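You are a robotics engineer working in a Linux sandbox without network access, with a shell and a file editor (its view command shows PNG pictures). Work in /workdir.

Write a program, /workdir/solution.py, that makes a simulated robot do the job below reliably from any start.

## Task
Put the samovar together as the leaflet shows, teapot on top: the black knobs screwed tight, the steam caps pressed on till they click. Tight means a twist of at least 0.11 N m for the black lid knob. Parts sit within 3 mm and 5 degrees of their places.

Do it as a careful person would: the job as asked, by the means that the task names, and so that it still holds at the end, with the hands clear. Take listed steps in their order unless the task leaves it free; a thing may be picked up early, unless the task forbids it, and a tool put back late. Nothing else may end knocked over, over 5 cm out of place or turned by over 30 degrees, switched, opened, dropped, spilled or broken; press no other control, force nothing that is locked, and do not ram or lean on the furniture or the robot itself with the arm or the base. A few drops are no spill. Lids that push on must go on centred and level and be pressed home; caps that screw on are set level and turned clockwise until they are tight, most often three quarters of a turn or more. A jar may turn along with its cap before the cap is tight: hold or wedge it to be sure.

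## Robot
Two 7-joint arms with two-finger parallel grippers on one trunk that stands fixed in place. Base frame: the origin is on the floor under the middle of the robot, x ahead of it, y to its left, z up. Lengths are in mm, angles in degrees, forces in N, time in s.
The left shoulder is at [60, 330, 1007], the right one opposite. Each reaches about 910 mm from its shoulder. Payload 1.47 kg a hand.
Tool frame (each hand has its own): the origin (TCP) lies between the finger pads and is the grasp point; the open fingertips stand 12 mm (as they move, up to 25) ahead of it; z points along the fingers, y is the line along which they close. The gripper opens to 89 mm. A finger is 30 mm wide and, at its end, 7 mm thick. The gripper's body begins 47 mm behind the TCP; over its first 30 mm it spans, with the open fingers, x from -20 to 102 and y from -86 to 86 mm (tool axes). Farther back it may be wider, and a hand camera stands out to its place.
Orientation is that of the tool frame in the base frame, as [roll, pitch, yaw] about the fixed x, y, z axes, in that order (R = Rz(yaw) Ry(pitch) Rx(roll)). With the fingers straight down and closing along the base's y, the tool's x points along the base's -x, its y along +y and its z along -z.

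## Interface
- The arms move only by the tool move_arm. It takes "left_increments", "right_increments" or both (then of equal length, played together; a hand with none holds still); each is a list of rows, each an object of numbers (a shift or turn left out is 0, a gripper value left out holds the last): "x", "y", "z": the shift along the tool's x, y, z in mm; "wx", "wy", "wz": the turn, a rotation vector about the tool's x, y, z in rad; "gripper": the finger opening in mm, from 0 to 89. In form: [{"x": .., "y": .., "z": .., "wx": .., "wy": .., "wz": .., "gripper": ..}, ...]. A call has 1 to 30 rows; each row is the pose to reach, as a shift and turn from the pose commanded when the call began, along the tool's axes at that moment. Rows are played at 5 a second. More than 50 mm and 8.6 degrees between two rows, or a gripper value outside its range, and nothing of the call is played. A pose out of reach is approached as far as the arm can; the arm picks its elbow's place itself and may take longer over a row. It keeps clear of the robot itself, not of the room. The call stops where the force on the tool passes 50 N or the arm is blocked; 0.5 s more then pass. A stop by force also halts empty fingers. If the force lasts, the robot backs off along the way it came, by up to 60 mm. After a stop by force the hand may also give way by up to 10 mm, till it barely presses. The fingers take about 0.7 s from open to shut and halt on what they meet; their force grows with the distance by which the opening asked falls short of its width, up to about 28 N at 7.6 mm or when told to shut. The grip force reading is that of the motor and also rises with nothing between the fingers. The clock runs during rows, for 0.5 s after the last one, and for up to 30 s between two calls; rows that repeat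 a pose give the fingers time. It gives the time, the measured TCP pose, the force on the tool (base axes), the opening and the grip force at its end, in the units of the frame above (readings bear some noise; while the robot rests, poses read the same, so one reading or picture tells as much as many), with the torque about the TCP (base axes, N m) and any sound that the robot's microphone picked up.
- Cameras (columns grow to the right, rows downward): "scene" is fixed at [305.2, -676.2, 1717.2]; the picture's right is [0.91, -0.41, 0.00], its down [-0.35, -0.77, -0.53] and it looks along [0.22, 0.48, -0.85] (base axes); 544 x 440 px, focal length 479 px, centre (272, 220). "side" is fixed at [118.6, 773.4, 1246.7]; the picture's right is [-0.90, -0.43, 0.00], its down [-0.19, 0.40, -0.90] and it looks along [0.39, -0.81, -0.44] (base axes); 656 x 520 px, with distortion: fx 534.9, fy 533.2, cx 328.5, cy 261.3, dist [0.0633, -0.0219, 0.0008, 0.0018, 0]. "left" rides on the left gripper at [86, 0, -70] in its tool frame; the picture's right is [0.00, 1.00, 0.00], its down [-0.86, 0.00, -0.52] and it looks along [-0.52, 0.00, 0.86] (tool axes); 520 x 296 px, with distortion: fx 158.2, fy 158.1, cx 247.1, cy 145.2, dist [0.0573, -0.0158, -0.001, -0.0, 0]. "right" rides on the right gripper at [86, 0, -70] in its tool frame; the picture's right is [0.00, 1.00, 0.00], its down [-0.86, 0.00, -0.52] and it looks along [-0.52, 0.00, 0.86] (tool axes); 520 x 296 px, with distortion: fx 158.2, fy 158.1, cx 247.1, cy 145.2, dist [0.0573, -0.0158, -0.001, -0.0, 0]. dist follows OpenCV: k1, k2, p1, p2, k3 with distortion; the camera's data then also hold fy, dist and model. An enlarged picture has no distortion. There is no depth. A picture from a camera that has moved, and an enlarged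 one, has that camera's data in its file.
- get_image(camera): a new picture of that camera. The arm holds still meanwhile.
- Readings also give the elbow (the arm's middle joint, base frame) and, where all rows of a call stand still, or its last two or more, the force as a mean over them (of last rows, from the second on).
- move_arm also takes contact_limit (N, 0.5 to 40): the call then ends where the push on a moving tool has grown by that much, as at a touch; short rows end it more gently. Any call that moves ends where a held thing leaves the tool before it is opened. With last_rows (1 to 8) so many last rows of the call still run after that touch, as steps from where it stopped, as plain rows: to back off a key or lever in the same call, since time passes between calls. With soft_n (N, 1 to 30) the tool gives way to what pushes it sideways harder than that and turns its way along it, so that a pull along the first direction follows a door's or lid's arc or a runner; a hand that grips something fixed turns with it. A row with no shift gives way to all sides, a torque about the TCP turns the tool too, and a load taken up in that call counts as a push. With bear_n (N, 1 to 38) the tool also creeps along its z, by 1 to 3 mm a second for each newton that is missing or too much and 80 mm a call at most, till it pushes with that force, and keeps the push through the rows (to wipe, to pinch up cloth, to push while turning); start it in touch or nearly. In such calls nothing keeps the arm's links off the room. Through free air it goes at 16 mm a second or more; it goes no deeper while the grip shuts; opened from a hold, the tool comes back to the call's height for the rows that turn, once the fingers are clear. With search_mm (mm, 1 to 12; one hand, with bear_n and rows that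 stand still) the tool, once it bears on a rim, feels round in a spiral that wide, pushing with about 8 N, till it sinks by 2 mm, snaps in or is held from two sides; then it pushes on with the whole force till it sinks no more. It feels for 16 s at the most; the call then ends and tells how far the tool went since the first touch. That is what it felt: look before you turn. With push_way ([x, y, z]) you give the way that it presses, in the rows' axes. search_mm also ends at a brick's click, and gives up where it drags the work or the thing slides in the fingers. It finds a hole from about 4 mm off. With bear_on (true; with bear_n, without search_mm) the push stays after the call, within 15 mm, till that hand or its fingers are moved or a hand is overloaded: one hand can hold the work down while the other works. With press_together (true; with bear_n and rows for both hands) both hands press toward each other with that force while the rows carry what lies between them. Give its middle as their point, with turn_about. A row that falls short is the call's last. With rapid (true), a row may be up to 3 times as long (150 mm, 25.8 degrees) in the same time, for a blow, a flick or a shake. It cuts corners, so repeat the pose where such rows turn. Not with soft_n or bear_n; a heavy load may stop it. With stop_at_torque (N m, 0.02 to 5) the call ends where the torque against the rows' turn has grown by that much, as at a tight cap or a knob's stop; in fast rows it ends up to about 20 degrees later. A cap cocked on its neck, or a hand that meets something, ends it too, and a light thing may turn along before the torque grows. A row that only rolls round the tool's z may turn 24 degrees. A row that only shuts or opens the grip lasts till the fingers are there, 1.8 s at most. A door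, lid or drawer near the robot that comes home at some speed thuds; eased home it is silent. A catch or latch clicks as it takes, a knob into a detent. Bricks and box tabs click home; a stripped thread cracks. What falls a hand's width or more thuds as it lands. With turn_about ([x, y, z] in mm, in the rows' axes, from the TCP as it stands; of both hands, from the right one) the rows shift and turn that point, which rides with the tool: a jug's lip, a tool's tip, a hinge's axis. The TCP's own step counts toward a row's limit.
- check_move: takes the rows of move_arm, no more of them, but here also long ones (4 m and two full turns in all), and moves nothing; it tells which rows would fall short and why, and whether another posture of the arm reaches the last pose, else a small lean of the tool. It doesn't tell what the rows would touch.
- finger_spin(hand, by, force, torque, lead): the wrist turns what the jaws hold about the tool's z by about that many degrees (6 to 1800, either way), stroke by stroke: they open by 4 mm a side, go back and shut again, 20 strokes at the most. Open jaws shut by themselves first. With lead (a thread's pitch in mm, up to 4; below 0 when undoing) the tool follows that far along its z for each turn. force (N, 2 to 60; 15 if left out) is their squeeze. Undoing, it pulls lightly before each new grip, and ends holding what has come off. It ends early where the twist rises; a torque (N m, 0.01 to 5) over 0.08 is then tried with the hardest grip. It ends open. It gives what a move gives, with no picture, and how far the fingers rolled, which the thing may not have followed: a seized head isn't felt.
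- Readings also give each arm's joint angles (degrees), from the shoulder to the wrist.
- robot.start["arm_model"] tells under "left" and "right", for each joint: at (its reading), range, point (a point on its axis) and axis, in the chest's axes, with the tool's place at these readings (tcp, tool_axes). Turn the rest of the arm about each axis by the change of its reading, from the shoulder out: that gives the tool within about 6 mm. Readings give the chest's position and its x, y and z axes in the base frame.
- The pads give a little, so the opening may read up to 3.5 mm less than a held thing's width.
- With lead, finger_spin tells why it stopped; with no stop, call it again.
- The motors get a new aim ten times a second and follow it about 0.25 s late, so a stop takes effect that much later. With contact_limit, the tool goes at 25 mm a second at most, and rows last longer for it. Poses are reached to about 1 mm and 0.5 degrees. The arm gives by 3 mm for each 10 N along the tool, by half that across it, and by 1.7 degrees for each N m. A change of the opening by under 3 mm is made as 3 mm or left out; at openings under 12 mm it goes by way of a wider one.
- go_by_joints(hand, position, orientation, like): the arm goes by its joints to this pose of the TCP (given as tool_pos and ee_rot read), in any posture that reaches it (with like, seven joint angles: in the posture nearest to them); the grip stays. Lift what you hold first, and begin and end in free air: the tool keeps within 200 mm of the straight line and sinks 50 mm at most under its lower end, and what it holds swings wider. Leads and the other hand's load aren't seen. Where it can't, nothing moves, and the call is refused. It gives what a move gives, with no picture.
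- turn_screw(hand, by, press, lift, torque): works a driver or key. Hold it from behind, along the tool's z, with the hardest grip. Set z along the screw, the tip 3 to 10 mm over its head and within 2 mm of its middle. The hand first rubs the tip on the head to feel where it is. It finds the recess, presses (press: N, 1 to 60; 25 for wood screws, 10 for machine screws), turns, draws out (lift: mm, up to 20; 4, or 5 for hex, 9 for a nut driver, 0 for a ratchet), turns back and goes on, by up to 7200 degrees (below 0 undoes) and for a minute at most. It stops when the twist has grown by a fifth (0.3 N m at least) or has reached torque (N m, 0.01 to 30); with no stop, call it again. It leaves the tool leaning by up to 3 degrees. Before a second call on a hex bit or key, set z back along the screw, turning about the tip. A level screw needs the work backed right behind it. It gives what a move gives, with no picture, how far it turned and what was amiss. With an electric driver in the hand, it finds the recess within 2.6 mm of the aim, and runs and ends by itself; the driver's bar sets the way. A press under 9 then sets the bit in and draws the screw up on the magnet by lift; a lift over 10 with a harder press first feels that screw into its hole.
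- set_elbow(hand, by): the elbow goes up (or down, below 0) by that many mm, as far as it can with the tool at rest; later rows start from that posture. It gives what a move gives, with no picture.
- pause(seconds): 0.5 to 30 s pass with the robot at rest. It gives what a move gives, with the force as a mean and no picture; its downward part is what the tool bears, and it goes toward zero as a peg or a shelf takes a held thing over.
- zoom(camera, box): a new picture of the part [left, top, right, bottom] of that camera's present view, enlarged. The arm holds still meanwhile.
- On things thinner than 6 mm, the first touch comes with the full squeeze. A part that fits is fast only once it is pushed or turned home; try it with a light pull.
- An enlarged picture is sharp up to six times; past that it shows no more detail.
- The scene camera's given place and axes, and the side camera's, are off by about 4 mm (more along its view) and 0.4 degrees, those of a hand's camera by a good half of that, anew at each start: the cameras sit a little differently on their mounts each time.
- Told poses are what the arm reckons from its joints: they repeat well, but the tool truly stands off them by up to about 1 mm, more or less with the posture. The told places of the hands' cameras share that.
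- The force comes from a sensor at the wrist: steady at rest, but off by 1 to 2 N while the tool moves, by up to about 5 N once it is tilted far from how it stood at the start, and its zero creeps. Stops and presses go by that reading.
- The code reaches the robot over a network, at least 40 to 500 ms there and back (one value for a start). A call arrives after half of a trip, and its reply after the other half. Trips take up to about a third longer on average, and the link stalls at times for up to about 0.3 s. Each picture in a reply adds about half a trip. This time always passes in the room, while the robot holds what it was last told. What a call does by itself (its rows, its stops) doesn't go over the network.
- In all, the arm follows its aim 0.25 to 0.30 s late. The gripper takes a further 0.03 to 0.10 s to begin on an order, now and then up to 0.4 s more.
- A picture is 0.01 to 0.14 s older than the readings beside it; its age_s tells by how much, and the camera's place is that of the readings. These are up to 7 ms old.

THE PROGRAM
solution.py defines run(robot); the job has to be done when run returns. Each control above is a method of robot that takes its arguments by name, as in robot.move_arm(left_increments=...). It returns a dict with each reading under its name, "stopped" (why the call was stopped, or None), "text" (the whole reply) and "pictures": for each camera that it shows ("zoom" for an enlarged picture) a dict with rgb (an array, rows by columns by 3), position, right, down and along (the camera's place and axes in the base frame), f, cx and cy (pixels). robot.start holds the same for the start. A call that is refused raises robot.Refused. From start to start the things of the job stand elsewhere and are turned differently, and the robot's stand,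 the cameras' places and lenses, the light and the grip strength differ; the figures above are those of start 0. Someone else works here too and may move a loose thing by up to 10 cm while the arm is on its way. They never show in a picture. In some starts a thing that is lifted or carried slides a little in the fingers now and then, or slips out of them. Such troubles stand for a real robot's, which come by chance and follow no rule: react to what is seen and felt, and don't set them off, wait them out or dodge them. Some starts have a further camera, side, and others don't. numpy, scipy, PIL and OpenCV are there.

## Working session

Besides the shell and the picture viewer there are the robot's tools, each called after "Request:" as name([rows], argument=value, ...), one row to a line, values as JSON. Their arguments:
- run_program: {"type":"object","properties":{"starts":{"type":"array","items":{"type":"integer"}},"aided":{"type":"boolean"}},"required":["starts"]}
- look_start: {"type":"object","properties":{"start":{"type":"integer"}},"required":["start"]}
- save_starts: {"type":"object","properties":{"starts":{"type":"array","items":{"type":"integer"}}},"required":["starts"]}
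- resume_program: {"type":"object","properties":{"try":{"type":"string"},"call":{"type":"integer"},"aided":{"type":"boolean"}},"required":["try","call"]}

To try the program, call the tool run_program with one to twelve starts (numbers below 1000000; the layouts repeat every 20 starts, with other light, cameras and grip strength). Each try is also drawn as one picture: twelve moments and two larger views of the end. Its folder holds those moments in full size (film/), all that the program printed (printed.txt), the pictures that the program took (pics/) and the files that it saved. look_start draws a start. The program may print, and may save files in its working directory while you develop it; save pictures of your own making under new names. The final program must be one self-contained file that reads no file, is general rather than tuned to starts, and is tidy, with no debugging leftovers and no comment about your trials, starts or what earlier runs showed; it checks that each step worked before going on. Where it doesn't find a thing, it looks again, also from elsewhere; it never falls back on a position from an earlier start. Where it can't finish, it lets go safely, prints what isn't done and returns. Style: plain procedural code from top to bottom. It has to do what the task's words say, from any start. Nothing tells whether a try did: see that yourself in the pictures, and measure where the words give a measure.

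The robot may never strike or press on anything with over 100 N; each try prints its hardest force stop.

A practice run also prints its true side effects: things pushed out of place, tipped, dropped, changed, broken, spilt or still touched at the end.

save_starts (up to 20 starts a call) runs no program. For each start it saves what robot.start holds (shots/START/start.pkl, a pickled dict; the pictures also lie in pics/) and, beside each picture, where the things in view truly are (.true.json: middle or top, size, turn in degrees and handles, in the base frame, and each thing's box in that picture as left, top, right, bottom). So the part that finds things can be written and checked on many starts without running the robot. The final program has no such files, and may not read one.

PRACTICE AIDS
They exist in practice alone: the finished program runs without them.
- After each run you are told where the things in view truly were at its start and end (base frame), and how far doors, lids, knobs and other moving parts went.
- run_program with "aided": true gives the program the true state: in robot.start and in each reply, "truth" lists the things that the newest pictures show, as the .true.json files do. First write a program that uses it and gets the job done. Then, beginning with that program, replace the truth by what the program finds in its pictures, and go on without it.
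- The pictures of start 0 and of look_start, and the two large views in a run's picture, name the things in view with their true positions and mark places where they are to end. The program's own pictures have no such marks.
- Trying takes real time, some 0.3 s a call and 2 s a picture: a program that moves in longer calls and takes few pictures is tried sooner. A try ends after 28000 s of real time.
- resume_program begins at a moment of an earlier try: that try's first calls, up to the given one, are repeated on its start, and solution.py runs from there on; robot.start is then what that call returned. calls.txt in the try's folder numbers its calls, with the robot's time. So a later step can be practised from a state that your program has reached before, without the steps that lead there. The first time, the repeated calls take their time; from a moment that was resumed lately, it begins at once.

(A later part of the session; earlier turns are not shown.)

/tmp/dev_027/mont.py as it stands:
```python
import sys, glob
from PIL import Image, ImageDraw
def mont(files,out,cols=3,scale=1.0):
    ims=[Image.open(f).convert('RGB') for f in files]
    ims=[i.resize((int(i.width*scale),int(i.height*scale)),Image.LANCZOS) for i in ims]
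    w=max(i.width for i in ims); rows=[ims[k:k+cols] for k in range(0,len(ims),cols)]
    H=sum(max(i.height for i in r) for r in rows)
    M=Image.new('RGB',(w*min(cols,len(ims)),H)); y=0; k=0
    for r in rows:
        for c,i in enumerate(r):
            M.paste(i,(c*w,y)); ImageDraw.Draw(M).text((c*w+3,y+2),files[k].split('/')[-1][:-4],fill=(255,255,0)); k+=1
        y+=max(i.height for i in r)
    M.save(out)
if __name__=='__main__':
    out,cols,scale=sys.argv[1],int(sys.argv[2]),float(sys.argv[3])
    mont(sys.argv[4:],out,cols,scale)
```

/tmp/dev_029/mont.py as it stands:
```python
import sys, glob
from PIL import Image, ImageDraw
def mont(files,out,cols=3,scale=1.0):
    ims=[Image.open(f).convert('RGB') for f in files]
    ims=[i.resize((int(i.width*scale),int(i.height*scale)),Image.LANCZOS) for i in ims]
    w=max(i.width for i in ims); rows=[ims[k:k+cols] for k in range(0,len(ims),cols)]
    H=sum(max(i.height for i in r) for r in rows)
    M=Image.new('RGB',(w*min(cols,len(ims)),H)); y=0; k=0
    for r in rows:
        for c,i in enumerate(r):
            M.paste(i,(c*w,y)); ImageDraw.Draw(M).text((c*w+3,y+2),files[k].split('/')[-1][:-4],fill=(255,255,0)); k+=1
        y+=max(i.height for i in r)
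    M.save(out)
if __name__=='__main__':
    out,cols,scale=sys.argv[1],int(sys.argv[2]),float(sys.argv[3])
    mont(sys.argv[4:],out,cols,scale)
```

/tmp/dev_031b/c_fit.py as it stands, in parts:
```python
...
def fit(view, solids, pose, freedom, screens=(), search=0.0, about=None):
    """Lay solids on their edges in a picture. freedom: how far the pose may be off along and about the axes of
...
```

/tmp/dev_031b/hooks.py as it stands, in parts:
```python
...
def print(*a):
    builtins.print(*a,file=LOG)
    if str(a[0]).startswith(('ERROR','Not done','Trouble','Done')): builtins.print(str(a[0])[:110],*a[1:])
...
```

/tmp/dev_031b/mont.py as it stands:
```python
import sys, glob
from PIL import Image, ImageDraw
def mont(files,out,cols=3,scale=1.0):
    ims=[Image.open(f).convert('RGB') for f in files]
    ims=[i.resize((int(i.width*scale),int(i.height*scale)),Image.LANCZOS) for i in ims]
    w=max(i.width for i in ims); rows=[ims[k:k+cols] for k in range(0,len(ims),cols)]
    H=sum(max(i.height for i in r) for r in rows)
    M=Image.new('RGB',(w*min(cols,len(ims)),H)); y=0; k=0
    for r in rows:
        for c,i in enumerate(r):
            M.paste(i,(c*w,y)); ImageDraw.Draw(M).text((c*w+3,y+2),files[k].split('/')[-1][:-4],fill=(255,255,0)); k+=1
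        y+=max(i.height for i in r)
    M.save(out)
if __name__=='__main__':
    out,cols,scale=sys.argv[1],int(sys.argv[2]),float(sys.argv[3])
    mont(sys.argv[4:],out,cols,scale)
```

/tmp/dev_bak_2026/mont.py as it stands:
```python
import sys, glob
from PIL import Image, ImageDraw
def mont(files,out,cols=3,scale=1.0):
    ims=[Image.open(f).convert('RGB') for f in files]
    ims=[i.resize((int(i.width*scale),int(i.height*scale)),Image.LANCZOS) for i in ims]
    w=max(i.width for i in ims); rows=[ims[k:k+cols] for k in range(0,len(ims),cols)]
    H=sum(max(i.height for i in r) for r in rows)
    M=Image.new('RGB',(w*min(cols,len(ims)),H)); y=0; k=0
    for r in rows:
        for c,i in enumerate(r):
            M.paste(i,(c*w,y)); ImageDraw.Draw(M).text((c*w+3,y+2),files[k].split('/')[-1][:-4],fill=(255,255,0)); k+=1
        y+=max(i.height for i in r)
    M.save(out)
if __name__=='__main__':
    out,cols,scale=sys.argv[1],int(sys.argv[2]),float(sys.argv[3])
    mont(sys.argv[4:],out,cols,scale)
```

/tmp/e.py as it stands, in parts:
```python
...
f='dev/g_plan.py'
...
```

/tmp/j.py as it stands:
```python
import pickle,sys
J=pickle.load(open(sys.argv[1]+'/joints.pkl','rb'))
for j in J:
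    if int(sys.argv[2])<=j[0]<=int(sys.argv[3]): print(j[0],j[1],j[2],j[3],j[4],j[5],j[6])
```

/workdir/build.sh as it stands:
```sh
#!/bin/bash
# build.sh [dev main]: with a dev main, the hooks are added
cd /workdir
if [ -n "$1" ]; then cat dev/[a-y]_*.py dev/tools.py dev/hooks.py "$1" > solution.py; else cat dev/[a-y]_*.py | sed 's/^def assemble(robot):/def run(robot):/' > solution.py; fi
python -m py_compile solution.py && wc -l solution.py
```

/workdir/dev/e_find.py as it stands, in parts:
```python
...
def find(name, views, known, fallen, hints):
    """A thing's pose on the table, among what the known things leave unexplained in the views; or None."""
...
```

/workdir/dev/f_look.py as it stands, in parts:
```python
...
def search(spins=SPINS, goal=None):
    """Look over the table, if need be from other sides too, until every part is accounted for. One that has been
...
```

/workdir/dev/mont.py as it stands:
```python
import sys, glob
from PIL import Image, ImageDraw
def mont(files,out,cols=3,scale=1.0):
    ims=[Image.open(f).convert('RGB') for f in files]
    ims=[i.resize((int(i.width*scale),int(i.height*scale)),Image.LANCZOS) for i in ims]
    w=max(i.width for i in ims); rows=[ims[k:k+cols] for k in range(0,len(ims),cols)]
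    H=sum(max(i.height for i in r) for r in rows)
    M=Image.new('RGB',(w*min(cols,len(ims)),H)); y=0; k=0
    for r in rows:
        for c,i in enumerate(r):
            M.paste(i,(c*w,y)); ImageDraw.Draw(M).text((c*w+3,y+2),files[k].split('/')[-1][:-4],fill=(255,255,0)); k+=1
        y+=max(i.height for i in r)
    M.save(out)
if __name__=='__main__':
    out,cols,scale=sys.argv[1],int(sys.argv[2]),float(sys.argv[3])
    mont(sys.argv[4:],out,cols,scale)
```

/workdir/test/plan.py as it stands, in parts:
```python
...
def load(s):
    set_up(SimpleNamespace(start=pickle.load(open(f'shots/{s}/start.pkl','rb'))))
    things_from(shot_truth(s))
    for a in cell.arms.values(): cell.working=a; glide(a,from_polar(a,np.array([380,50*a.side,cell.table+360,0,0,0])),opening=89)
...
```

```bash
cd /workdir; python /tmp/j.py runs/039_start139 330 346 | cut -c1-190; python /tmp/j.py runs/039_start139 408 421 | cut -c1-190;  python /tmp/j.py runs/039_start139 434 443 | cut -c1-190; python /tmp/j.py runs/039_start139 476 480 | cut -c1-190; python dev/mont.py pics/m.png 3 1 runs/039_start139/fit0{59,62,64,69,70,79}.jpg
```

```text
330 move_arm left [365.2, 588.2, 1086.5] [-179.9, -0.1, 52.3] [-26.4, -15.6, -11.7, 113.1, -3.3, 82.1, 15.1] [28.9, 326.8, 1303.2]
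331 move_arm left [305.6, 621.1, 1099.8] [-180.0, 0.2, 49.7] [-29.0, -19.3, -16.9, 113.6, -5.5, 85.2, 5.2] [9.0, 319.1, 1300.0]
332 move_arm right [368.8, -165.3, 859.5] [179.5, 7.8, 83.4] [-27.2, -19.2, 58.6, 146.2, 12.9, 49.1, -63.0] [17.9, -257.9, 1293.1]
333 move_arm right [355.9, -144.6, 813.5] [-180.0, 8.1, 89.7] [-34.1, -10.0, 70.4, 148.8, 4.6, 39.5, -57.8] [60.2, -270.0, 1298.9]
335 move_arm right [356.3, -149.5, 798.5] [179.9, 7.7, 90.2] [-38.9, -5.5, 74.0, 150.1, -1.8, 35.8, -53.9] [81.0, -282.0, 1300.0]
336 move_arm right [355.9, -151.9, 776.4] [180.0, 7.9, 90.1] [-38.7, 7.7, 70.5, 149.8, -25.2, 34.5, -36.5] [134.9, -327.0, 1294.8]
337 move_arm right [355.8, -152.0, 776.4] [180.0, 7.9, 90.1] [-38.7, 7.7, 70.5, 149.8, -25.2, 34.5, -36.5] [134.9, -327.0, 1294.8]
338 move_arm right [356.1, -151.7, 822.1] [-179.9, 8.1, 89.8] [-32.6, -14.1, 68.4, 149.1, 9.8, 41.4, -62.9] [41.8, -260.8, 1295.9]
340 move_arm right [454.6, -82.3, 979.4] [-179.6, 0.1, -2.6] [-58.9, -20.0, 82.8, 115.5, 21.8, 68.4, 17.8] [55.9, -223.1, 1285.0]
341 move_arm right [543.9, -15.8, 979.9] [-179.9, 8.0, -89.5] [-93.8, -42.5, 101.2, 91.0, 50.1, 81.3, 92.1] [125.1, -128.8, 1215.9]
344 move_arm right [544.3, -12.9, 973.8] [-179.9, 8.0, -89.9] [-93.8, -43.0, 101.6, 91.3, 50.7, 80.6, 92.5] [124.9, -126.1, 1214.0]
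345 pause right [544.2, -12.9, 973.8] [-179.9, 8.0, -89.9] [-93.8, -43.0, 101.6, 91.3, 50.7, 80.6, 92.5] [124.9, -126.1, 1214.0]
346 move_arm right [544.4, -12.6, 963.4] [-179.9, 8.1, -89.9] [-93.7, -43.6, 102.1, 92.4, 51.4, 79.5, 91.9] [125.1, -124.0, 1212.0]
408 move_arm right [538.9, -10.8, 960.3] [179.9, 8.1, -122.0] [-87.0, -47.1, 96.0, 97.1, 54.5, 76.4, 122.5] [101.1, -109.0, 1202.0]
410 move_arm right [538.9, -10.8, 960.3] [179.9, 8.1, -122.0] [-87.0, -47.1, 96.0, 97.1, 54.5, 76.4, 122.5] [101.1, -109.0, 1202.0]
411 move_arm right [536.3, -16.5, 1007.5] [-179.6, 8.2, -122.4] [-86.0, -44.5, 92.2, 93.6, 51.1, 80.9, 124.6] [98.1, -120.0, 1214.1]
413 pause right [536.1, -16.2, 1007.4] [-179.6, 8.1, -122.4] [-86.1, -44.6, 92.2, 93.6, 51.1, 80.9, 124.7] [98.1, -120.0, 1214.1]
414 move_arm right [536.1, -16.2, 1007.5] [-179.6, 8.1, -122.4] [-86.1, -44.6, 92.2, 93.6, 51.1, 80.9, 124.7] [98.1, -120.0, 1214.1]
415 move_arm right [436.8, -532.8, 1075.8] [-177.8, -1.1, -69.0] [-92.1, -21.7, 52.5, 111.5, 18.8, 80.5, 24.7] [104.8, -252.9, 1291.0]
416 move_arm right [304.0, -621.0, 1099.0] [180.0, 0.2, -49.9] [-93.1, -23.4, 33.8, 113.7, 12.8, 86.5, -12.5] [93.0, -255.2, 1293.1]
417 move_arm right [575.2, -247.0, 1023.1] [-176.7, 4.5, -78.4] [-104.9, -22.0, 100.3, 100.0, 27.8, 75.4, 68.1] [140.0, -228.8, 1274.9]
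418 move_arm right [545.9, -15.2, 992.1] [179.9, 7.8, -90.2] [-98.0, -34.4, 110.7, 89.7, 40.6, 77.6, 98.1] [134.1, -157.9, 1237.9]
420 move_arm right [545.1, -15.9, 982.8] [179.8, 8.7, -90.4] [-97.6, -34.4, 110.7, 91.5, 41.7, 76.2, 97.2] [133.0, -157.1, 1237.9]
421 move_arm right [545.0, -12.5, 961.6] [179.8, 8.7, -90.4] [-98.1, -34.9, 112.9, 93.6, 42.2, 73.1, 96.8] [134.0, -153.9, 1235.9]
435 pause right [540.8, -19.7, 1008.2] [-179.9, 8.7, -105.0] [-92.5, -32.6, 105.6, 92.7, 40.0, 75.8, 112.6] [118.2, -162.0, 1246.2]
436 move_arm right [540.3, -18.9, 1008.4] [179.8, 8.7, -104.7] [-92.9, -32.7, 106.0, 92.3, 40.2, 76.2, 112.4] [119.1, -161.9, 1246.0]
437 move_arm right [435.7, -534.1, 1074.4] [-177.5, -0.4, -64.6] [-85.6, -18.3, 47.7, 111.5, 15.7, 80.0, 22.8] [94.0, -269.0, 1296.0]
438 move_arm right [305.0, -621.7, 1100.3] [179.9, 0.2, -49.8] [-89.2, -22.3, 31.1, 113.4, 11.2, 86.2, -11.0] [85.9, -259.9, 1295.1]
439 move_arm right [574.7, -246.0, 1022.7] [-176.8, 4.6, -78.4] [-57.3, 16.6, 72.7, 101.1, -12.0, 70.8, 96.4] [155.0, -386.0, 1283.1]
440 move_arm right [545.0, -16.2, 992.1] [179.8, 7.8, -90.2] [-17.8, 29.1, 61.2, 91.7, -20.4, 69.5, 135.7] [231.0, -336.0, 1251.0]
442 move_arm right [544.3, -18.4, 977.8] [179.5, 8.4, -90.2] [-18.8, 29.2, 61.0, 94.1, -20.0, 66.8, 135.2] [231.0, -340.0, 1250.0]
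443 move_arm right [544.1, -14.5, 956.0] [179.6, 8.4, -90.2] [-18.6, 31.2, 61.1, 96.0, -22.3, 64.2, 136.8] [239.0, -342.0, 1244.0]
476 move_arm left [454.0, 535.5, 1067.3] [179.9, -0.4, 34.3] [-14.0, -7.3, -12.6, 108.4, -1.6, 78.4, 8.2] [69.9, 344.0, 1303.9]
477 move_arm left [304.1, 621.1, 1100.4] [180.0, 0.1, 49.9] [-23.6, -20.3, -21.2, 113.7, -7.2, 85.4, 6.9] [0.9, 325.0, 1299.0]
478 move_arm right [336.2, -130.4, 886.3] [179.9, 6.8, 44.4] [-34.2, -34.7, 66.5, 142.0, 32.6, 64.9, -35.5] [-35.9, -205.9, 1259.9]
479 move_arm right [348.2, 10.6, 800.9] [-179.7, 7.9, 59.8] [-66.5, -37.6, 112.4, 123.0, 40.4, 57.4, -38.6] [27.0, -132.0, 1227.1]
```

View /workdir/pics/m.png

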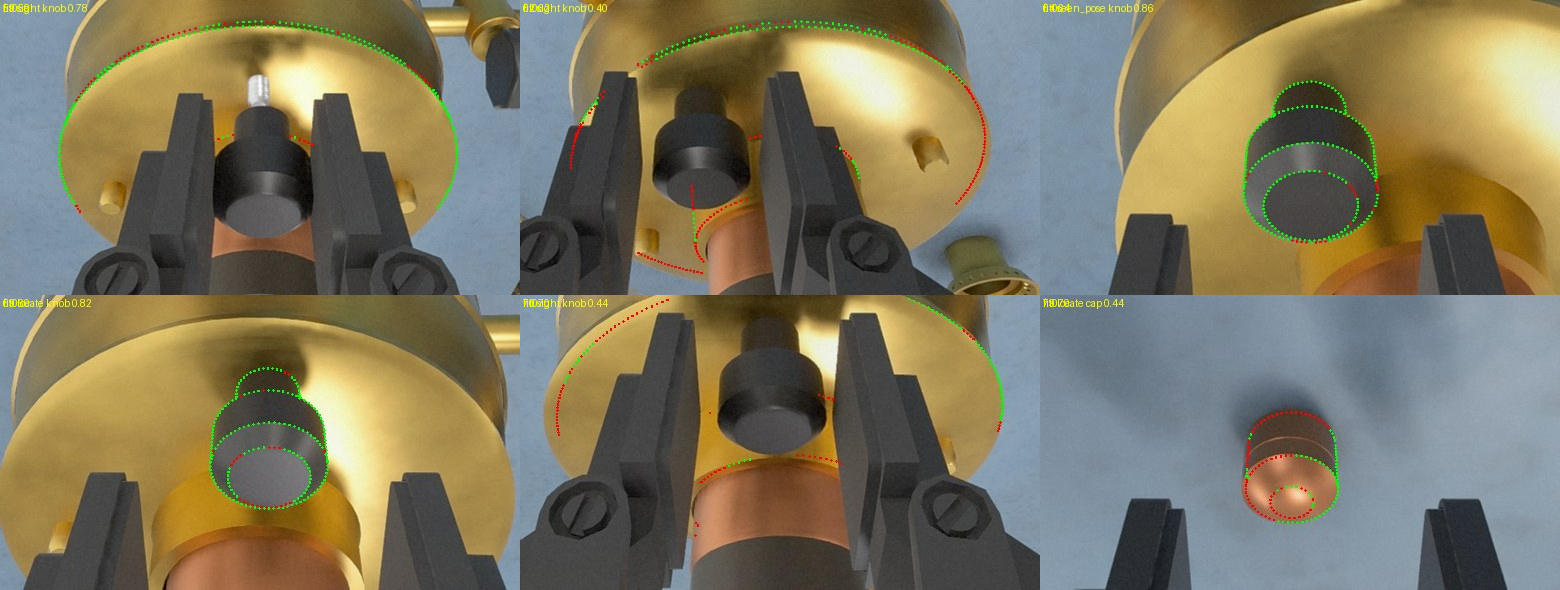

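```bash
cd /workdir; cat > /tmp/post.py <<'EOF'
import pickle,glob,re,numpy as np
rows=[]
for d in sorted(glob.glob('runs/02[5-9]*')+glob.glob('runs/03*')):
    try: J=pickle.load(open(d+'/joints.pkl','rb'))
    except Exception: continue
    for l in open(d+'/log.txt'):
        m=re.match(r'\s+fit(\d+) #(\d+) (sight|seen_pose) (knob|cap) share ([\d.]+) d\[([^\]]*)\]',l)
        if m and float(m[5])>.55:
            js=[j for j in J if j[0]<=int(m[2])]
            if js: j=js[-1]; rows.append((d[5:],int(m[2]),m[3],j[2],np.array(j[5]),float(m[6].split()[2]),j[6][2]))
print(len(rows))
import collections
B=collections.defaultdict(list)
for r in rows: B[(r[4][1]>0,int(abs(r[4][2])//20)*20)].append(r[5])
for k in sorted(B): print('J2>0' if k[0] else 'J2<0',k[1],len(B[k]),'mean %.1f sd %.1f max %.1f'%(np.mean(B[k]),np.std(B[k]),np.abs(B[k]).max()))
seen=set()
for r in rows:
    if (abs(r[5])>2.2 or r[4][1]<0 and abs(r[4][2])>60) and (r[0],r[3]) not in seen: seen.add((r[0],r[3])); print(r[0],r[1],r[2],r[3],r[4].round(),r[5],r[6])
# how often flipped at all
n=0;f=[]
for d in sorted(glob.glob('runs/029*')+glob.glob('runs/03[19]*')):
    try: J=pickle.load(open(d+'/joints.pkl','rb'))
    except Exception: continue
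    n+=1; k=[j[0] for j in J if j[5][1]<-5 and abs(j[5][2])>88 and j[3][2]<1070]
    f.append((d[-3:],len(k)))
print(n,f)
EOF
python /tmp/post.py
```

```text
650
J2<0 0 18 mean 0.2 sd 0.4 max 0.7
J2<0 20 30 mean -0.1 sd 0.4 max 1.0
J2<0 40 6 mean -0.2 sd 0.1 max 0.4
J2<0 60 8 mean -0.0 sd 0.3 max 0.7
J2<0 80 24 mean 0.1 sd 1.5 max 6.0
J2<0 100 48 mean -0.0 sd 1.4 max 6.5
J2<0 120 20 mean -0.7 sd 1.7 max 4.4
J2<0 140 2 mean -0.3 sd 0.1 max 0.5
J2>0 0 150 mean -0.1 sd 0.5 max 1.8
J2>0 20 217 mean -0.1 sd 0.4 max 1.4
J2>0 40 113 mean -0.1 sd 0.4 max 1.6
J2>0 60 12 mean 0.3 sd 0.5 max 1.0
J2>0 80 1 mean 0.0 sd 0.0 max 0.0
J2>0 100 1 mean 0.1 sd 0.0 max 0.1
027_start80 280 sight right [-126.  -41.  122.   74.   42.   83.   88.] -0.09 1210.0
027_start80 479 sight left [-120.  -50.  135.   61.   23.   59.   25.] -0.08 1166.0
027_start81 307 sight right [-96. -29. 106.  99.  29.  74.  92.] -0.18 1256.1
027_start82 297 sight left [-75. -16.  94. 112.  25.  66.  98.] -0.22 1287.9
027_start84 217 sight left [-101.  -33.  117.   89.   30.   76.  -77.] 0.66 1241.0
027_start90 430 sight right [-103.  -50.  100.   82.   48.   96.   -2.] -0.3 1189.9
027_start91 257 sight left [-68. -41.  89. 104.  41.  80. 104.] 0.05 1230.0
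029_start105 197 sight right [-93. -48.  94.  91.  48.  87.  88.] -1.08 1199.2
029_start109 623 sight right [-111.  -33.  112.   91.   31.   77.   85.] -0.68 1240.8
029_start111 222 sight left [-69. -36.  93. 104.  37.  77. 106.] 0.84 1242.1
029_start94 307 sight right [-106.  -48.  100.   85.   47.   87.   84.] -1.55 1197.9
029_start95 385 sight right [-64.  -9.  74. 121.  46.  64.  77.] 0.19 1298.1
029_start99 208 sight right [-98. -49. 104.  78.  39.  89. 100.] 0.04 1190.1
030_start94 308 sight right [-106.  -48.   99.   85.   47.   86.   84.] -1.49 1198.1
031_start112 218 sight left [-32.  -6.  64. 118.  14.  61. 116.] -0.27 1300.9
031_start112 414 sight right [-93. -40. 106.  88.  41.  89.   9.] 0.4 1219.9
031_start114 337 sight right [-109.  -38.  111.   87.   36.   80.   89.] -0.31 1226.1
031_start115 544 sight right [-108.  -38.  116.   83.   36.   88.    6.] 0.06 1222.9
031_start119 245 sight right [-113.  -37.  137.   72.   33.   77.  -67.] -1.18 1216.9
031_start120 365 sight right [-120.  -51.  105.   74.   56.   91.   82.] -0.22 1181.9
031_start121 385 sight left [-108.  -35.  135.   82.   16.   59.   30.] -0.73 1224.8
031_start122 358 sight left [ -29.   -4.   68.  119.   -3.   58. -125.] -0.17 1300.9
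039_start139 342 sight right [-94. -42. 101.  91.  50.  81.  92.] 6.46 1215.9
039_start140 431 sight left [-127.  -46.  149.   62.   10.   56.   32.] -0.47 1179.0
039_start142 371 sight left [ -34.   -9.   71.  121.    4.   55. -144.] -0.55 1299.1
039_start143 408 sight right [-105.  -43.  108.   83.   41.   91.    4.] -0.4 1210.1
039_start145 198 sight right [-92. -49.  93.  92.  49.  86.  87.] -0.08 1197.1
36 [('104', 28), ('105', 74), ('109', 128), ('111', 152), ('t92', 3), ('t93', 5), ('t94', 109), ('t95', 44), ('t96', 0), ('t97', 0), ('t98', 12), ('t99', 88), ('112', 41), ('113', 0), ('114', 81), ('115', 26), ('116', 12), ('117', 0), ('118', 25), ('119', 86), ('120', 71), ('121', 30), ('122', 31), ('123', 4), ('117', 12), ('135', 15), ('136', 10), ('137', 0), ('138', 13), ('139', 94), ('140', 17), ('141', 0), ('142', 39), ('143', 18), ('144', 21), ('145', 72)]
```

```bash
cd /workdir; grep -h "set_elbow" runs/039_start13[5-9]/log.txt | cut -c1-50,130-260 | head -8; cat > test/m12.py <<'EOF'
def run(robot):
    s=robot.start; builtins.print(s['right_joint angles'],s['right_elbow'],s['right_tool_pos'],s['time_s'])
    for by in (30,30,60,100):
        s=robot.set_elbow(hand='right',by=by); builtins.print(by,s['right_joint angles'],s['right_elbow'],s['right_tool_pos'],s['time_s'],s['stopped'],[ (k,v) for k,v in s.items() if not k.startswith(('left','right_','right j','chest','text','pic','time','stopped'))])
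EOF
./build.sh test/m12.py
```

```text
    #140 t307 set_elbow right n0 {'hand': 'right',.05, 0.04] o32.8 g0.0   [-53.3, 27.9, 34.7, 117.5, 35.4, 50.8, -110.5] [189.0, -452.0, 1246.1]
    #687 t1324 set_elbow right n0 {'hand': 'right'09, 0.17] o88.8 g0.0   [-69.9, 22.2, 51.4, 129.5, 50.2, 28.7, -104.3] [146.9, -448.0, 1266.1]
2441 solution.py
```

Request:
resume_program(try="runs/039_start139", call=338)

```text
start 139: the program ran to its end; ended at 654 s after 4 calls; force stops 0; side effects: sv knob0 is still touched; picture: runs/040_start139/film.png
truly, at the start (base frame, mm): ash pan middle [582.0, -141.0, 749.0], turned -79.0 degrees; samovar tap plug middle [359.0, -55.0, 769.0], turned -135.0 degrees; copper fire tube middle [346.0, 128.0, 812.0], turned 48.0 degrees; charcoal basket middle [725.0, 299.0, 796.0], turned -158.0 degrees; brass samovar lid middle [421.0, 282.0, 755.0], turned -82.0 degrees; brass teapot crown middle [525.0, 483.0, 765.0], turned 86.0 degrees; green teapot middle [481.0, -281.0, 771.0], turned 9.0 degrees; tea strainer middle [549.0, -416.0, 762.0], turned 119.0 degrees; green teapot lid middle [467.0, -128.0, 755.0], turned 98.0 degrees; black lid knob middle [355.0, -162.0, 753.0], turned -91.0 degrees; black lid knob middle [536.0, 241.0, 753.0], turned -80.0 degrees; copper steam cap middle [342.0, 3.0, 748.0], turned 54.0 degrees; copper steam cap middle [537.0, 307.0, 748.0], turned 134.0 degrees; brass samovar boiler middle [508.0, 40.0, 827.0], turned -90.0 degrees; samovar leaflet middle [744.0, -290.0, 873.0], turned -90.0 degrees
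truly, at the end (base frame, mm): ash pan middle [546.0, 7.0, 762.0], turned -89.0 degrees; samovar tap plug middle [438.0, 40.0, 845.0], turned -88.0 degrees; copper fire tube middle [545.0, 42.0, 883.0], turned 48.0 degrees; charcoal basket middle [545.0, 42.0, 911.0], turned -150.0 degrees; brass samovar lid middle [544.0, 42.0, 923.0], turned -90.0 degrees; brass teapot crown middle [525.0, 483.0, 765.0], turned 86.0 degrees; green teapot middle [398.0, -244.0, 771.0], turned 9.0 degrees; tea strainer middle [549.0, -416.0, 762.0], turned 119.0 degrees; green teapot lid middle [467.0, -128.0, 755.0], turned 98.0 degrees; black lid knob middle [355.0, -163.0, 799.0], turned -91.0 degrees; black lid knob middle [544.0, 90.0, 933.0], turned 6.0 degrees; copper steam cap middle [342.0, 3.0, 748.0], turned 54.0 degrees; copper steam cap middle [537.0, 307.0, 748.0], turned 134.0 degrees; brass samovar boiler middle [508.0, 42.0, 827.0], turned -89.0 degrees; samovar leaflet middle [744.0, -290.0, 873.0], turned -90.0 degrees
[-32.6, -14.1, 68.4, 149.1, 9.8, 41.4, -62.9] [41.8, -260.9, 1295.9] [356.2, -151.7, 822.0] 649.9
30 [-20.5, -9.5, 55.5, 149.2, 1.8, 41.0, -56.8] [57.2, -283.0, 1300.8] [356.2, -152.1, 822.2] 651.1 None [('right hand out of reach, approached as far as the arm can', 'row 1')]
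30 [-20.6, -9.5, 55.6, 149.2, 1.8, 41.0, -56.8] [57.2, -283.0, 1300.8] [356.2, -152.0, 822.2] 652.0 None [('right hand out of reach, approached as far as the arm can', 'row 1')]
60 [-20.6, -9.5, 55.6, 149.2, 1.8, 41.0, -56.8] [57.2, -283.0, 1300.8] [356.2, -152.0, 822.2] 653.0 None [('right hand out of reach, approached as far as the arm can', 'row 1')]
100 [-20.6, -9.5, 55.6, 149.2, 1.8, 41.0, -56.8] [57.2, -283.0, 1300.8] [356.2, -152.0, 822.2] 654.0 None [('right hand out of reach, approached as far as the arm can', 'row 1')]
```

```bash
cd /workdir; sed -n '26,48p' runs/039_start141/log.txt | cut -c1-190; echo; grep -n "pan" runs/039_start117/log.txt | cut -c1-170 | sed -n 1,40p; python - <<'EOF'
import glob,re,collections,numpy as np
S=collections.defaultdict(list)
for f in glob.glob('runs/029*/log.txt')+glob.glob('runs/03[19]*/log.txt'):
    for l in open(f):
        m=re.match(r'\s+fit(\d+) #(\d+) (sight|seen_pose|locate) ([a-z ]+) share ([\d.]+)',l)
        if m: S[(m[3],m[4])].append(float(m[5]))
for k in sorted(S):
    if k[0]=='sight' or min(S[k])<.55: print(k,len(S[k]),np.sort(S[k])[:6],np.median(S[k]).round(2))
EOF
```

```text
  == state 0 at call 65
STEP plug final  right [667.9 -87.8 801.4 | az -0.7 lean 8.0] [434.9 -60.0 877.0 | az -180.0 lean 8.0] [-16.   1.  24. 121. -11.  70. -34.] real 302
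  fit4 #67 locate plug share 0.80 d[-0.23  0.63  0.09  0.    0.   -3.08] -> [665.7 -87.1 740.1 | az -93.8 lean 0.0]
    #69 t184 move_arm right n2 {'contact_limit': 3} p[667.1, -87.2, 801.5] F[-0.2, 0.7, 0.1] T[-0.1, -0.05, 0.03] o52.0 g0.1  
  fit5 #72 check_hold plug share 0.73 d[-0.65 -0.09 -0.92 -0.25 -0.12 -0.19] -> [665.3 -86.7 783.8 | az -94.0 lean 0.2]
    #73 t190 move_arm right n20 {} p[653.9, -92.3, 978.9] F[-0.3, 0.6, 0.2] T[-0.09, -0.06, 0.01] o0.0 g21.3 stopped in row 5 (right hand): the held thing left the tool {'heard': 'thud'}
Trouble with the tap plug: stopped in row 5 (right hand): the held thing left the tool
  recover #73
    #74 t192 pause right n0 {'seconds': 1} p[653.9, -92.3, 978.8] F[-0.2, 0.58, 0.23] T[-0.09, -0.05, 0.02] o0.0 g21.4  
  look_for plug 8 True [663.3 -110.6 755.5 | az -104.6 lean 79.8] L100 2s
    #99 t250 set_elbow right n0 {'hand': 'right', 'by': 39.62225618435741} p[587.2, -220.1, 840.4] F[1.9, -1.3, -1.1] T[0.23, 0.14, 0.23] o88.7 g0.1   [-41.6, 24.4, 45.6, 126.0, 55.7, 29.1, 
  look_for plug 2 True [663.4 -111.0 755.3 | az -104.8 lean 80.2] L100 1s
  stock7 #100 missing []
Trouble with the tap plug: no hand can take it as it lies and bring it to its place
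  recover #100
    #101 t261 pause right n0 {'seconds': 1} p[587.2, -220.2, 840.4] F[2.06, -1.34, -0.52] T[0.17, 0.19, 0.25] o88.7 g0.0  
  stock8 #120 missing []
Trouble with the tap plug: no hand can take it as it lies and bring it to its place
  recover #120
    #121 t313 pause right n0 {'seconds': 1} p[365.7, -481.1, 1079.9] F[0.28, -0.21, -0.22] T[0.04, 0.02, 0.0] o88.7 g0.0  
  stock9 #139 missing []
Trouble with the tap plug: no hand can take it as it lies and bring it to its place
  recover #139

11:  look_for pan 8 False [469.4 -160.2 739.9 | az -86.8 lean 0.0] L0 3s
36:STEP pan relay  right [469.2 -156.1 768.9 | az -86.8 lean 12.0] [485.5 -104.0 768.9 | az -90.0 lean 12.0] [-41. -19.  -7. 114.  -2.  85.   2.] real 305
37:  fit9 #91 locate pan share 0.80 d[-0.92 -0.32  0.03  0.    0.    0.22] -> [468.5 -160.5 740.0 | az -86.6 lean 0.0]
39:  fit10 #96 check_hold pan share 0.81 d[-0.02  0.06  0.09 -0.21 -0.11 -0.01] -> [468.0 -160.2 785.3 | az -86.6 lean 0.2]
40:  fit11 #98 check_hold pan share 0.85 d[-0.05 -0.1   0.06 -0.05 -0.03  0.07] -> [485.6 -108.4 785.9 | az -89.7 lean 0.3]
42:STEP pan final  right [486.2 -173.1 767.8 | az 90.3 lean 62.0] [445.4 -59.0 781.0 | az 90.0 lean 62.0] [ -6.  15.  29. 131.   8.  32. 106.] real 336
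43:  fit12 #107 locate pan share 0.86 d[ 0.14  0.61  0.09  0.    0.   -0.07] -> [486.1 -107.7 740.0 | az -89.8 lean 0.0]
45:  fit13 #112 check_hold pan share 0.90 d[ 0.37 -0.59  0.42 -0.31  0.19 -0.24] -> [485.6 -108.5 785.0 | az -90.1 lean 0.5]
46:  fit14 #114 sight pan share 0.79 d[-0.68  0.01  0.52  0.    0.   -0.3 ] -> [444.7 -12.8 762.4 | az -0.3 lean 0.0]
47:  fit15 #115 check_hold pan share 0.87 d[-0.08 -0.14  0.13 -0.12  0.07 -0.04] -> [445.3 -93.1 752.9 | az -90.1 lean 0.2]
49:  caught pan False pull -1.91 lowered 0.0
50:  fit16 #121 check_hold pan share 0.44 d[-3.47 -0.33 -0.92 -0.93  0.51 -0.25] -> [442.1 7.3 756.4 | az -90.2 lean 0.6]
51:  fit17 #121 check_hold pan share 0.29 d[-0.24  0.26 -0.5  -0.57 -0.82  0.47] -> [445.3 7.8 756.8 | az -89.5 lean 1.1]
52:  fit18 #121 check_hold pan share 0.31 d[ 7.46 -0.64 -3.53 -2.12 -0.16  0.14] -> [453.0 7.7 761.4 | az -89.7 lean 6.3]
53:  fit19 #121 check_hold pan share 0.32 d[ 0.16 -8.01 -5.18 -1.79 -0.18  0.02] -> [445.8 -2.2 744.7 | az -90.0 lean 9.4]
54:  fit20 #121 check_hold pan share 0.32 d[-3.44 -1.95  0.38  0.71 -0.59  0.39] -> [442.0 5.8 774.8 | az -89.2 lean 19.1]
55:  fit21 #121 check_hold pan share 0.23 d[ 3.23  4.39  2.7   1.53 -0.17  0.11] -> [448.9 6.5 743.7 | az -90.1 lean 16.1]
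56:  fit22 #123 sight pan share 0.47 d[0.11 0.17 0.77 0.   0.   0.21] -> [444.8 -12.6 762.7 | az 0.2 lean 0.0]
57:  fit23 #124 seen_pose pan share 0.23 d[ 5.4   3.16  0.52 -0.07  0.06 -0.76] -> [450.3 9.1 753.7 | az -90.8 lean 0.1]
58:Trouble with the ash pan: it is not to be seen in its seat
63:STEP pan final seated right [486.2 -173.1 767.8 | az 90.3 lean 62.0] [444.5 -59.0 781.0 | az 89.7 lean 62.0] [-45. -18.  -4. 114.  -1.  84.   1.] real 393
64:  fit24 #134 locate pan share 0.21 d[12.9   5.03  5.17  0.31  0.05 -0.2 ] -> [457.7 10.8 758.3 | az -90.5 lean 0.3]
65:Trouble with the ash pan: it is not where it was
68:  look_for pan 8 True NONE 11s
69:  stock25 #154 missing ['pan']
70:  aloft26 #163 pan 3 [1.4 -54.3 13.4 | az -90.2 lean 0.3] L0 37s
71:STEP pan final  right [446.1 -78.8 781.0 | az 89.5 lean 62.2] [444.8 -58.8 781.0 | az 90.0 lean 62.0] [-47. -18.  -2. 114.  -1.  85.   1.] real 515
72:  fit27 #169 locate pan share 0.81 d[-0.3   0.95  0.21  0.46  0.12  0.11] -> [445.9 -13.0 753.5 | az -90.1 lean 0.7]
74:  fit28 #174 check_hold pan share 0.89 d[-0.51 -1.19  0.23 -0.95 -0.16  0.52] -> [445.4 -94.0 753.1 | az -89.6 lean 0.4]
75:  fit29 #176 sight pan share 0.80 d[ 0.14 -0.43  0.75  0.    0.   -0.13] -> [445.0 -13.0 762.7 | az -0.1 lean 0.0]
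76:  fit30 #177 check_hold pan share 0.87 d[-0.   -0.08  0.06 -0.08  0.09  0.07] -> [445.1 -93.7 753.3 | az -90.1 lean 0.1]
78:  caught pan False pull -0.00 lowered 0.1
79:  fit31 #184 sight pan share 0.70 d[-0.11  0.09  0.68  0.    0.    0.58] -> [444.9 -13.0 762.6 | az 0.6 lean 0.0]
80:  fit32 #185 seen_pose pan share 0.75 d[ 0.2   0.12 -0.51 -0.21  0.14 -0.48] -> [444.9 5.8 752.6 | az -90.1 lean 0.3]
81:  fit33 #188 seen_pose pan share 0.78 d[ 0.42  0.16 -0.42 -0.55  0.21 -0.86] -> [445.2 5.8 752.7 | az -90.5 lean 0.6]
('locate', 'cap') 84 [0.08 0.09 0.44 0.48 0.68 0.69] 0.81
('locate', 'crown') 41 [0.11 0.88 0.89 0.89 0.89 0.89] 0.91
('locate', 'knob') 80 [0.2  0.62 0.65 0.78 0.82 0.82] 0.88
('locate', 'pan') 69 [0.21 0.71 0.71 0.73 0.73 0.73] 0.81
('locate', 'plug') 36 [0.4  0.62 0.62 0.67 0.67 0.68] 0.74
('locate', 'strainer') 45 [0.11 0.29 0.3  0.34 0.35 0.41] 0.84
('locate', 'teapot') 40 [0.1  0.72 0.76 0.78 0.78 0.78] 0.82
('locate', 'tube') 37 [0.51 0.57 0.63 0.64 0.65 0.65] 0.83
('seen_pose', 'pan') 74 [0.23 0.64 0.65 0.65 0.66 0.66] 0.75
('sight', 'basket') 34 [0.63 0.66 0.67 0.72 0.74 0.74] 0.78
('sight', 'cap') 96 [0.53 0.54 0.56 0.56 0.57 0.57] 0.72
('sight', 'crown') 37 [0.65 0.65 0.66 0.66 0.68 0.69] 0.76
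('sight', 'knob') 223 [0.38 0.4  0.44 0.53 0.54 0.55] 0.77
('sight', 'lid') 34 [0.54 0.56 0.57 0.57 0.59 0.62] 0.65
('sight', 'pan') 89 [0.46 0.47 0.54 0.54 0.55 0.55] 0.72
('sight', 'plug') 35 [0.54 0.62 0.65 0.67 0.69 0.69] 0.72
('sight', 'strainer') 33 [0.61 0.63 0.64 0.64 0.64 0.64] 0.69
('sight', 'teapot') 34 [0.77 0.79 0.8  0.8  0.8  0.81] 0.87
('sight', 'teapot lid') 33 [0.55 0.66 0.67 0.67 0.67 0.68] 0.72
('sight', 'tube') 34 [0.76 0.77 0.79 0.79 0.79 0.8 ] 0.82
```

```bash
cd /workdir; sed -n '47,49p' runs/039_start117/log.txt | cut -c1-220; python /tmp/j.py runs/039_start117 114 124 | cut -c1-150; grep -n "STEP pan final" -A28 runs/039_start140/log.txt | grep -v caught | cut -c1-165 | head -24;  python - <<'EOF'
import glob,re,collections,numpy as np
# pan: number of tries at the slot
for f in sorted(glob.glob('runs/029*/log.txt')+glob.glob('runs/03[19]*/log.txt')):
    t=open(f).read(); i=t.find('STEP pan final')
    if i<0: continue
    seg=t[i:t.find('== state 2',i)]; L=seg.split('\n')
    tries=[l for l in L if "'contact_limit': 4}" in l]
    holds=[re.search(r'-> \[(.*)\]',L[k])[1] for k in range(len(L)-1) if 'check_hold' in L[k] and "'contact_limit': 4}" in L[k+1]]
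    s=[re.search(r'd\[(.*?)\]',l)[1].split() for l in L if 'sight pan' in l]
    print(f[5:-8][-8:],len(tries),holds[:1],s[0][:3],s[0][5],'| last',s[-1][:2],s[-1][5]) if len(tries)>1 or f.endswith('0/log.txt') else None
EOF
```

```text
  fit15 #115 check_hold pan share 0.87 d[-0.08 -0.14  0.13 -0.12  0.07 -0.04] -> [445.3 -93.1 752.9 | az -90.1 lean 0.2]
    #118 t289 move_arm right n12 {'contact_limit': 4} p[445.3, -57.2, 783.7] F[-0.9, -2.7, 8.9] T[-0.1, -0.02, -0.03] o8.0 g27.9 stopped in row 12 (right hand): touch 
  caught pan False pull -1.91 lowered 0.0
116 move_arm right [444.9, -145.6, 780.4] [179.6, -62.2, 90.5] [-51.5, 37.2, 52.5, 138.3, 59.5, 39.5, -148.7] [218.9, -463.0, 1221.0]
117 pause right [444.9, -145.8, 780.4] [179.6, -62.2, 90.4] [-51.6, 37.2, 52.5, 138.3, 59.5, 39.5, -148.7] [218.9, -463.0, 1221.0]
118 move_arm right [445.3, -57.2, 783.7] [179.0, -62.8, 91.1] [-42.3, 43.7, 58.6, 135.7, 70.2, 28.1, -151.5] [254.9, -445.9, 1200.1]
119 pause right [445.4, -57.1, 783.7] [179.0, -62.8, 91.1] [-42.3, 43.8, 58.5, 135.7, 70.2, 28.1, -151.5] [254.9, -445.9, 1200.1]
120 pause right [445.4, -57.0, 783.7] [179.0, -62.8, 91.1] [-42.2, 43.8, 58.6, 135.7, 70.2, 28.1, -151.5] [254.9, -445.9, 1200.1]
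122 move_arm right [445.4, -57.0, 783.9] [179.0, -62.7, 91.1] [-42.2, 43.7, 58.6, 135.7, 70.2, 28.0, -151.4] [254.9, -445.9, 1200.1]
44:STEP pan final  right [645.2 -293.5 767.8 | az 90.1 lean 62.0] [645.2 -158.7 781.0 | az 90.0 lean 62.0] [ 1. 33.  5. 98. 13. 48. 86.] real 351
45-    #117 t279 set_elbow right n0 {'hand': 'right', 'by': 36.282600093066094} p[645.7, -308.7, 850.0] F[-0.8, -2.4, -1.0] T[0.31, -0.07, -0.11] o32.1 g0.0   [-36.1
46-  fit12 #119 locate pan share 0.80 d[-1.    0.64  0.02  0.    0.    0.04] -> [644.2 -228.0 740.0 | az -89.9 lean 0.0]
47-    #121 t284 move_arm right n2 {'contact_limit': 3} p[644.1, -293.1, 768.0] F[-0.8, -3.0, -1.4] T[0.38, -0.05, -0.11] o32.1 g0.1  
48-  fit13 #124 check_hold pan share 0.81 d[ 0.28 -0.31  0.13 -0.44  0.25 -0.32] -> [645.1 -228.6 784.7 | az -90.3 lean 0.6]
49-  fit14 #126 sight pan share 0.80 d[-0.58 -1.05  0.6   0.    0.   -0.07] -> [644.6 -113.6 762.6 | az -0.1 lean 0.0]
50-  fit15 #127 check_hold pan share 0.80 d[-0.02 -0.03  0.03 -0.06 -0.05 -0.09] -> [645.6 -193.2 753.5 | az -90.1 lean 0.2]
51-    #130 t294 move_arm right n11 {'contact_limit': 4} p[644.9, -240.8, 781.4] F[-0.5, -2.7, -1.9] T[0.27, -0.02, -0.05] o16.8 g27.5 stopped in row 3 (right hand):
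53-  fit16 #133 check_hold pan share 0.78 d[-0.03  0.18 -0.12  0.54 -0.03  0.04] -> [645.1 -176.0 754.0 | az -90.1 lean 0.7]
55-  fit17 #138 sight pan share 0.81 d[1.4  1.75 0.45 0.   0.   1.24] -> [646.0 -111.8 762.4 | az 1.2 lean 0.0]
56-  fit18 #139 check_hold pan share 0.78 d[-0.01 -0.29 -0.2  -0.75 -0.09  0.02] -> [645.2 -193.8 753.4 | az -90.1 lean 0.3]
57-    #142 t311 move_arm right n12 {'contact_limit': 4} p[647.2, -157.9, 781.6] F[-0.7, -5.1, -1.3] T[0.34, -0.03, -0.08] o16.8 g27.7  
59-  fit19 #146 sight pan share 0.70 d[0.63 0.38 0.48 0.   0.   0.61] -> [646.6 -111.5 762.5 | az 0.6 lean 0.0]
60-  fit20 #147 seen_pose pan share 0.76 d[-0.56 -0.04 -0.65 -0.17  0.13 -0.56] -> [645.5 -92.9 752.5 | az -88.7 lean 0.2]
61-  fit21 #150 seen_pose pan share 0.82 d[-0.84 -0.39 -1.19 -0.63  0.04 -0.67] -> [645.2 -93.3 752.0 | az -88.9 lean 0.6]
62-  == state 2 at call 150
63-STEP tube final  left [808.6 161.9 882.0 | az -19.0 lean 32.0] [641.6 -53.2 952.0 | az -58.2 lean 32.0] [-50. -18.   0. 114.   0.  85.  -0.] real 409
64-  fit22 #155 locate tube share 0.63 d[-0.38  0.14 -0.4   0.    0.    0.  ] -> [814.2 160.0 739.6 | az -19.0 lean 0.0]
65-    #157 t338 move_arm left n2 {'contact_limit': 3} p[808.3, 162.5, 881.4] F[0.3, -0.1, 0.5] T[0.02, 0.1, -0.02] o60.3 g0.1  
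66-  fit23 #160 check_hold tube share 0.62 d[ 0.9  -0.64 -0.97 -0.26 -0.32  0.14] -> [814.7 159.1 783.4 | az -18.9 lean 0.4]
67-  fit24 #162 sight tube share 0.88 d[ 1.21  1.57 -0.14  0.    0.    0.  ] -> [646.1 -56.9 879.8 | az 0.0 lean 0.0]
68-  fit25 #163 check_hold tube share 0.53 d[ 0.68 -0.63 -2.75 -0.11 -0.06  0.01] -> [645.1 -57.8 927.1 | az -58.2 lean 0.1]
69-  fit26 #163 check_hold tube share 0.56 d[ 0.26 -0.77 -2.72 -0.61 -0.23  0.13] -> [644.7 -57.9 927.1 | az -58.1 lean 0.5]
70-  fit27 #163 check_hold tube share 0.46 d[-1.81 -1.   -1.19  0.24  0.71  0.45] -> [652.2 -73.9 929.9 | az -57.7 lean 7.2]
start109 2 ['594.8 -242.9 750.1 | az -89.5 lean 2.4'] ['-0.27', '-0.49', '0.59'] -0.34 | last ['0.61', '-0.77'] 0.79
start111 2 ['445.6 -193.7 752.5 | az -90.2 lean 0.3'] ['0.01', '0.9', '0.86'] -0.19 | last ['0.11', '-0.08'] 0.43
start112 2 ['445.0 -143.2 753.1 | az -89.7 lean 0.2'] ['-1.22', '0.56', '0.7'] -0.24 | last ['0.28', '0.22'] 0.
start115 2 ['494.8 -192.7 753.7 | az -90.0 lean 0.1'] ['0.21', '-0.92', '0.5'] -0.19 | last ['-0.18', '-0.06'] 0.36
start118 5 ['544.8 -43.5 750.4 | az -90.0 lean 2.7'] ['0.28', '-0.02', '-0.53'] -0.26 | last ['0.32', '-0.14'] 0.66
start120 1 ['644.1 -194.2 754.4 | az -90.3 lean 0.1'] ['0.98', '0.52', '0.3'] -0.24 | last ['0.05', '0.15'] 0.03
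start117 2 ['445.3 -93.1 752.9 | az -90.1 lean 0.2'] ['-0.68', '0.01', '0.52'] -0.3 | last ['-0.11', '0.09'] 0.58
start138 2 ['544.6 -43.0 753.2 | az -90.0 lean 0.3'] ['-0.17', '0.29', '0.48'] 0.02 | last ['0.05', '-0.35'] 0.41
start139 4 ['547.6 -92.5 752.7 | az -89.8 lean 0.3'] ['0.49', '-2.84', '0.18'] -1.65 | last ['-1.16', '0.01'] 0.75
start140 2 ['645.6 -193.2 753.5 | az -90.1 lean 0.2'] ['-0.58', '-1.05', '0.6'] -0.07 | last ['0.63', '0.38'] 0.61
start142 2 ['495.2 -93.9 753.1 | az -89.6 lean 0.3'] ['-1.03', '-0.77', '0.58'] -0.11 | last ['0.44', '0.2'] 0.49
```

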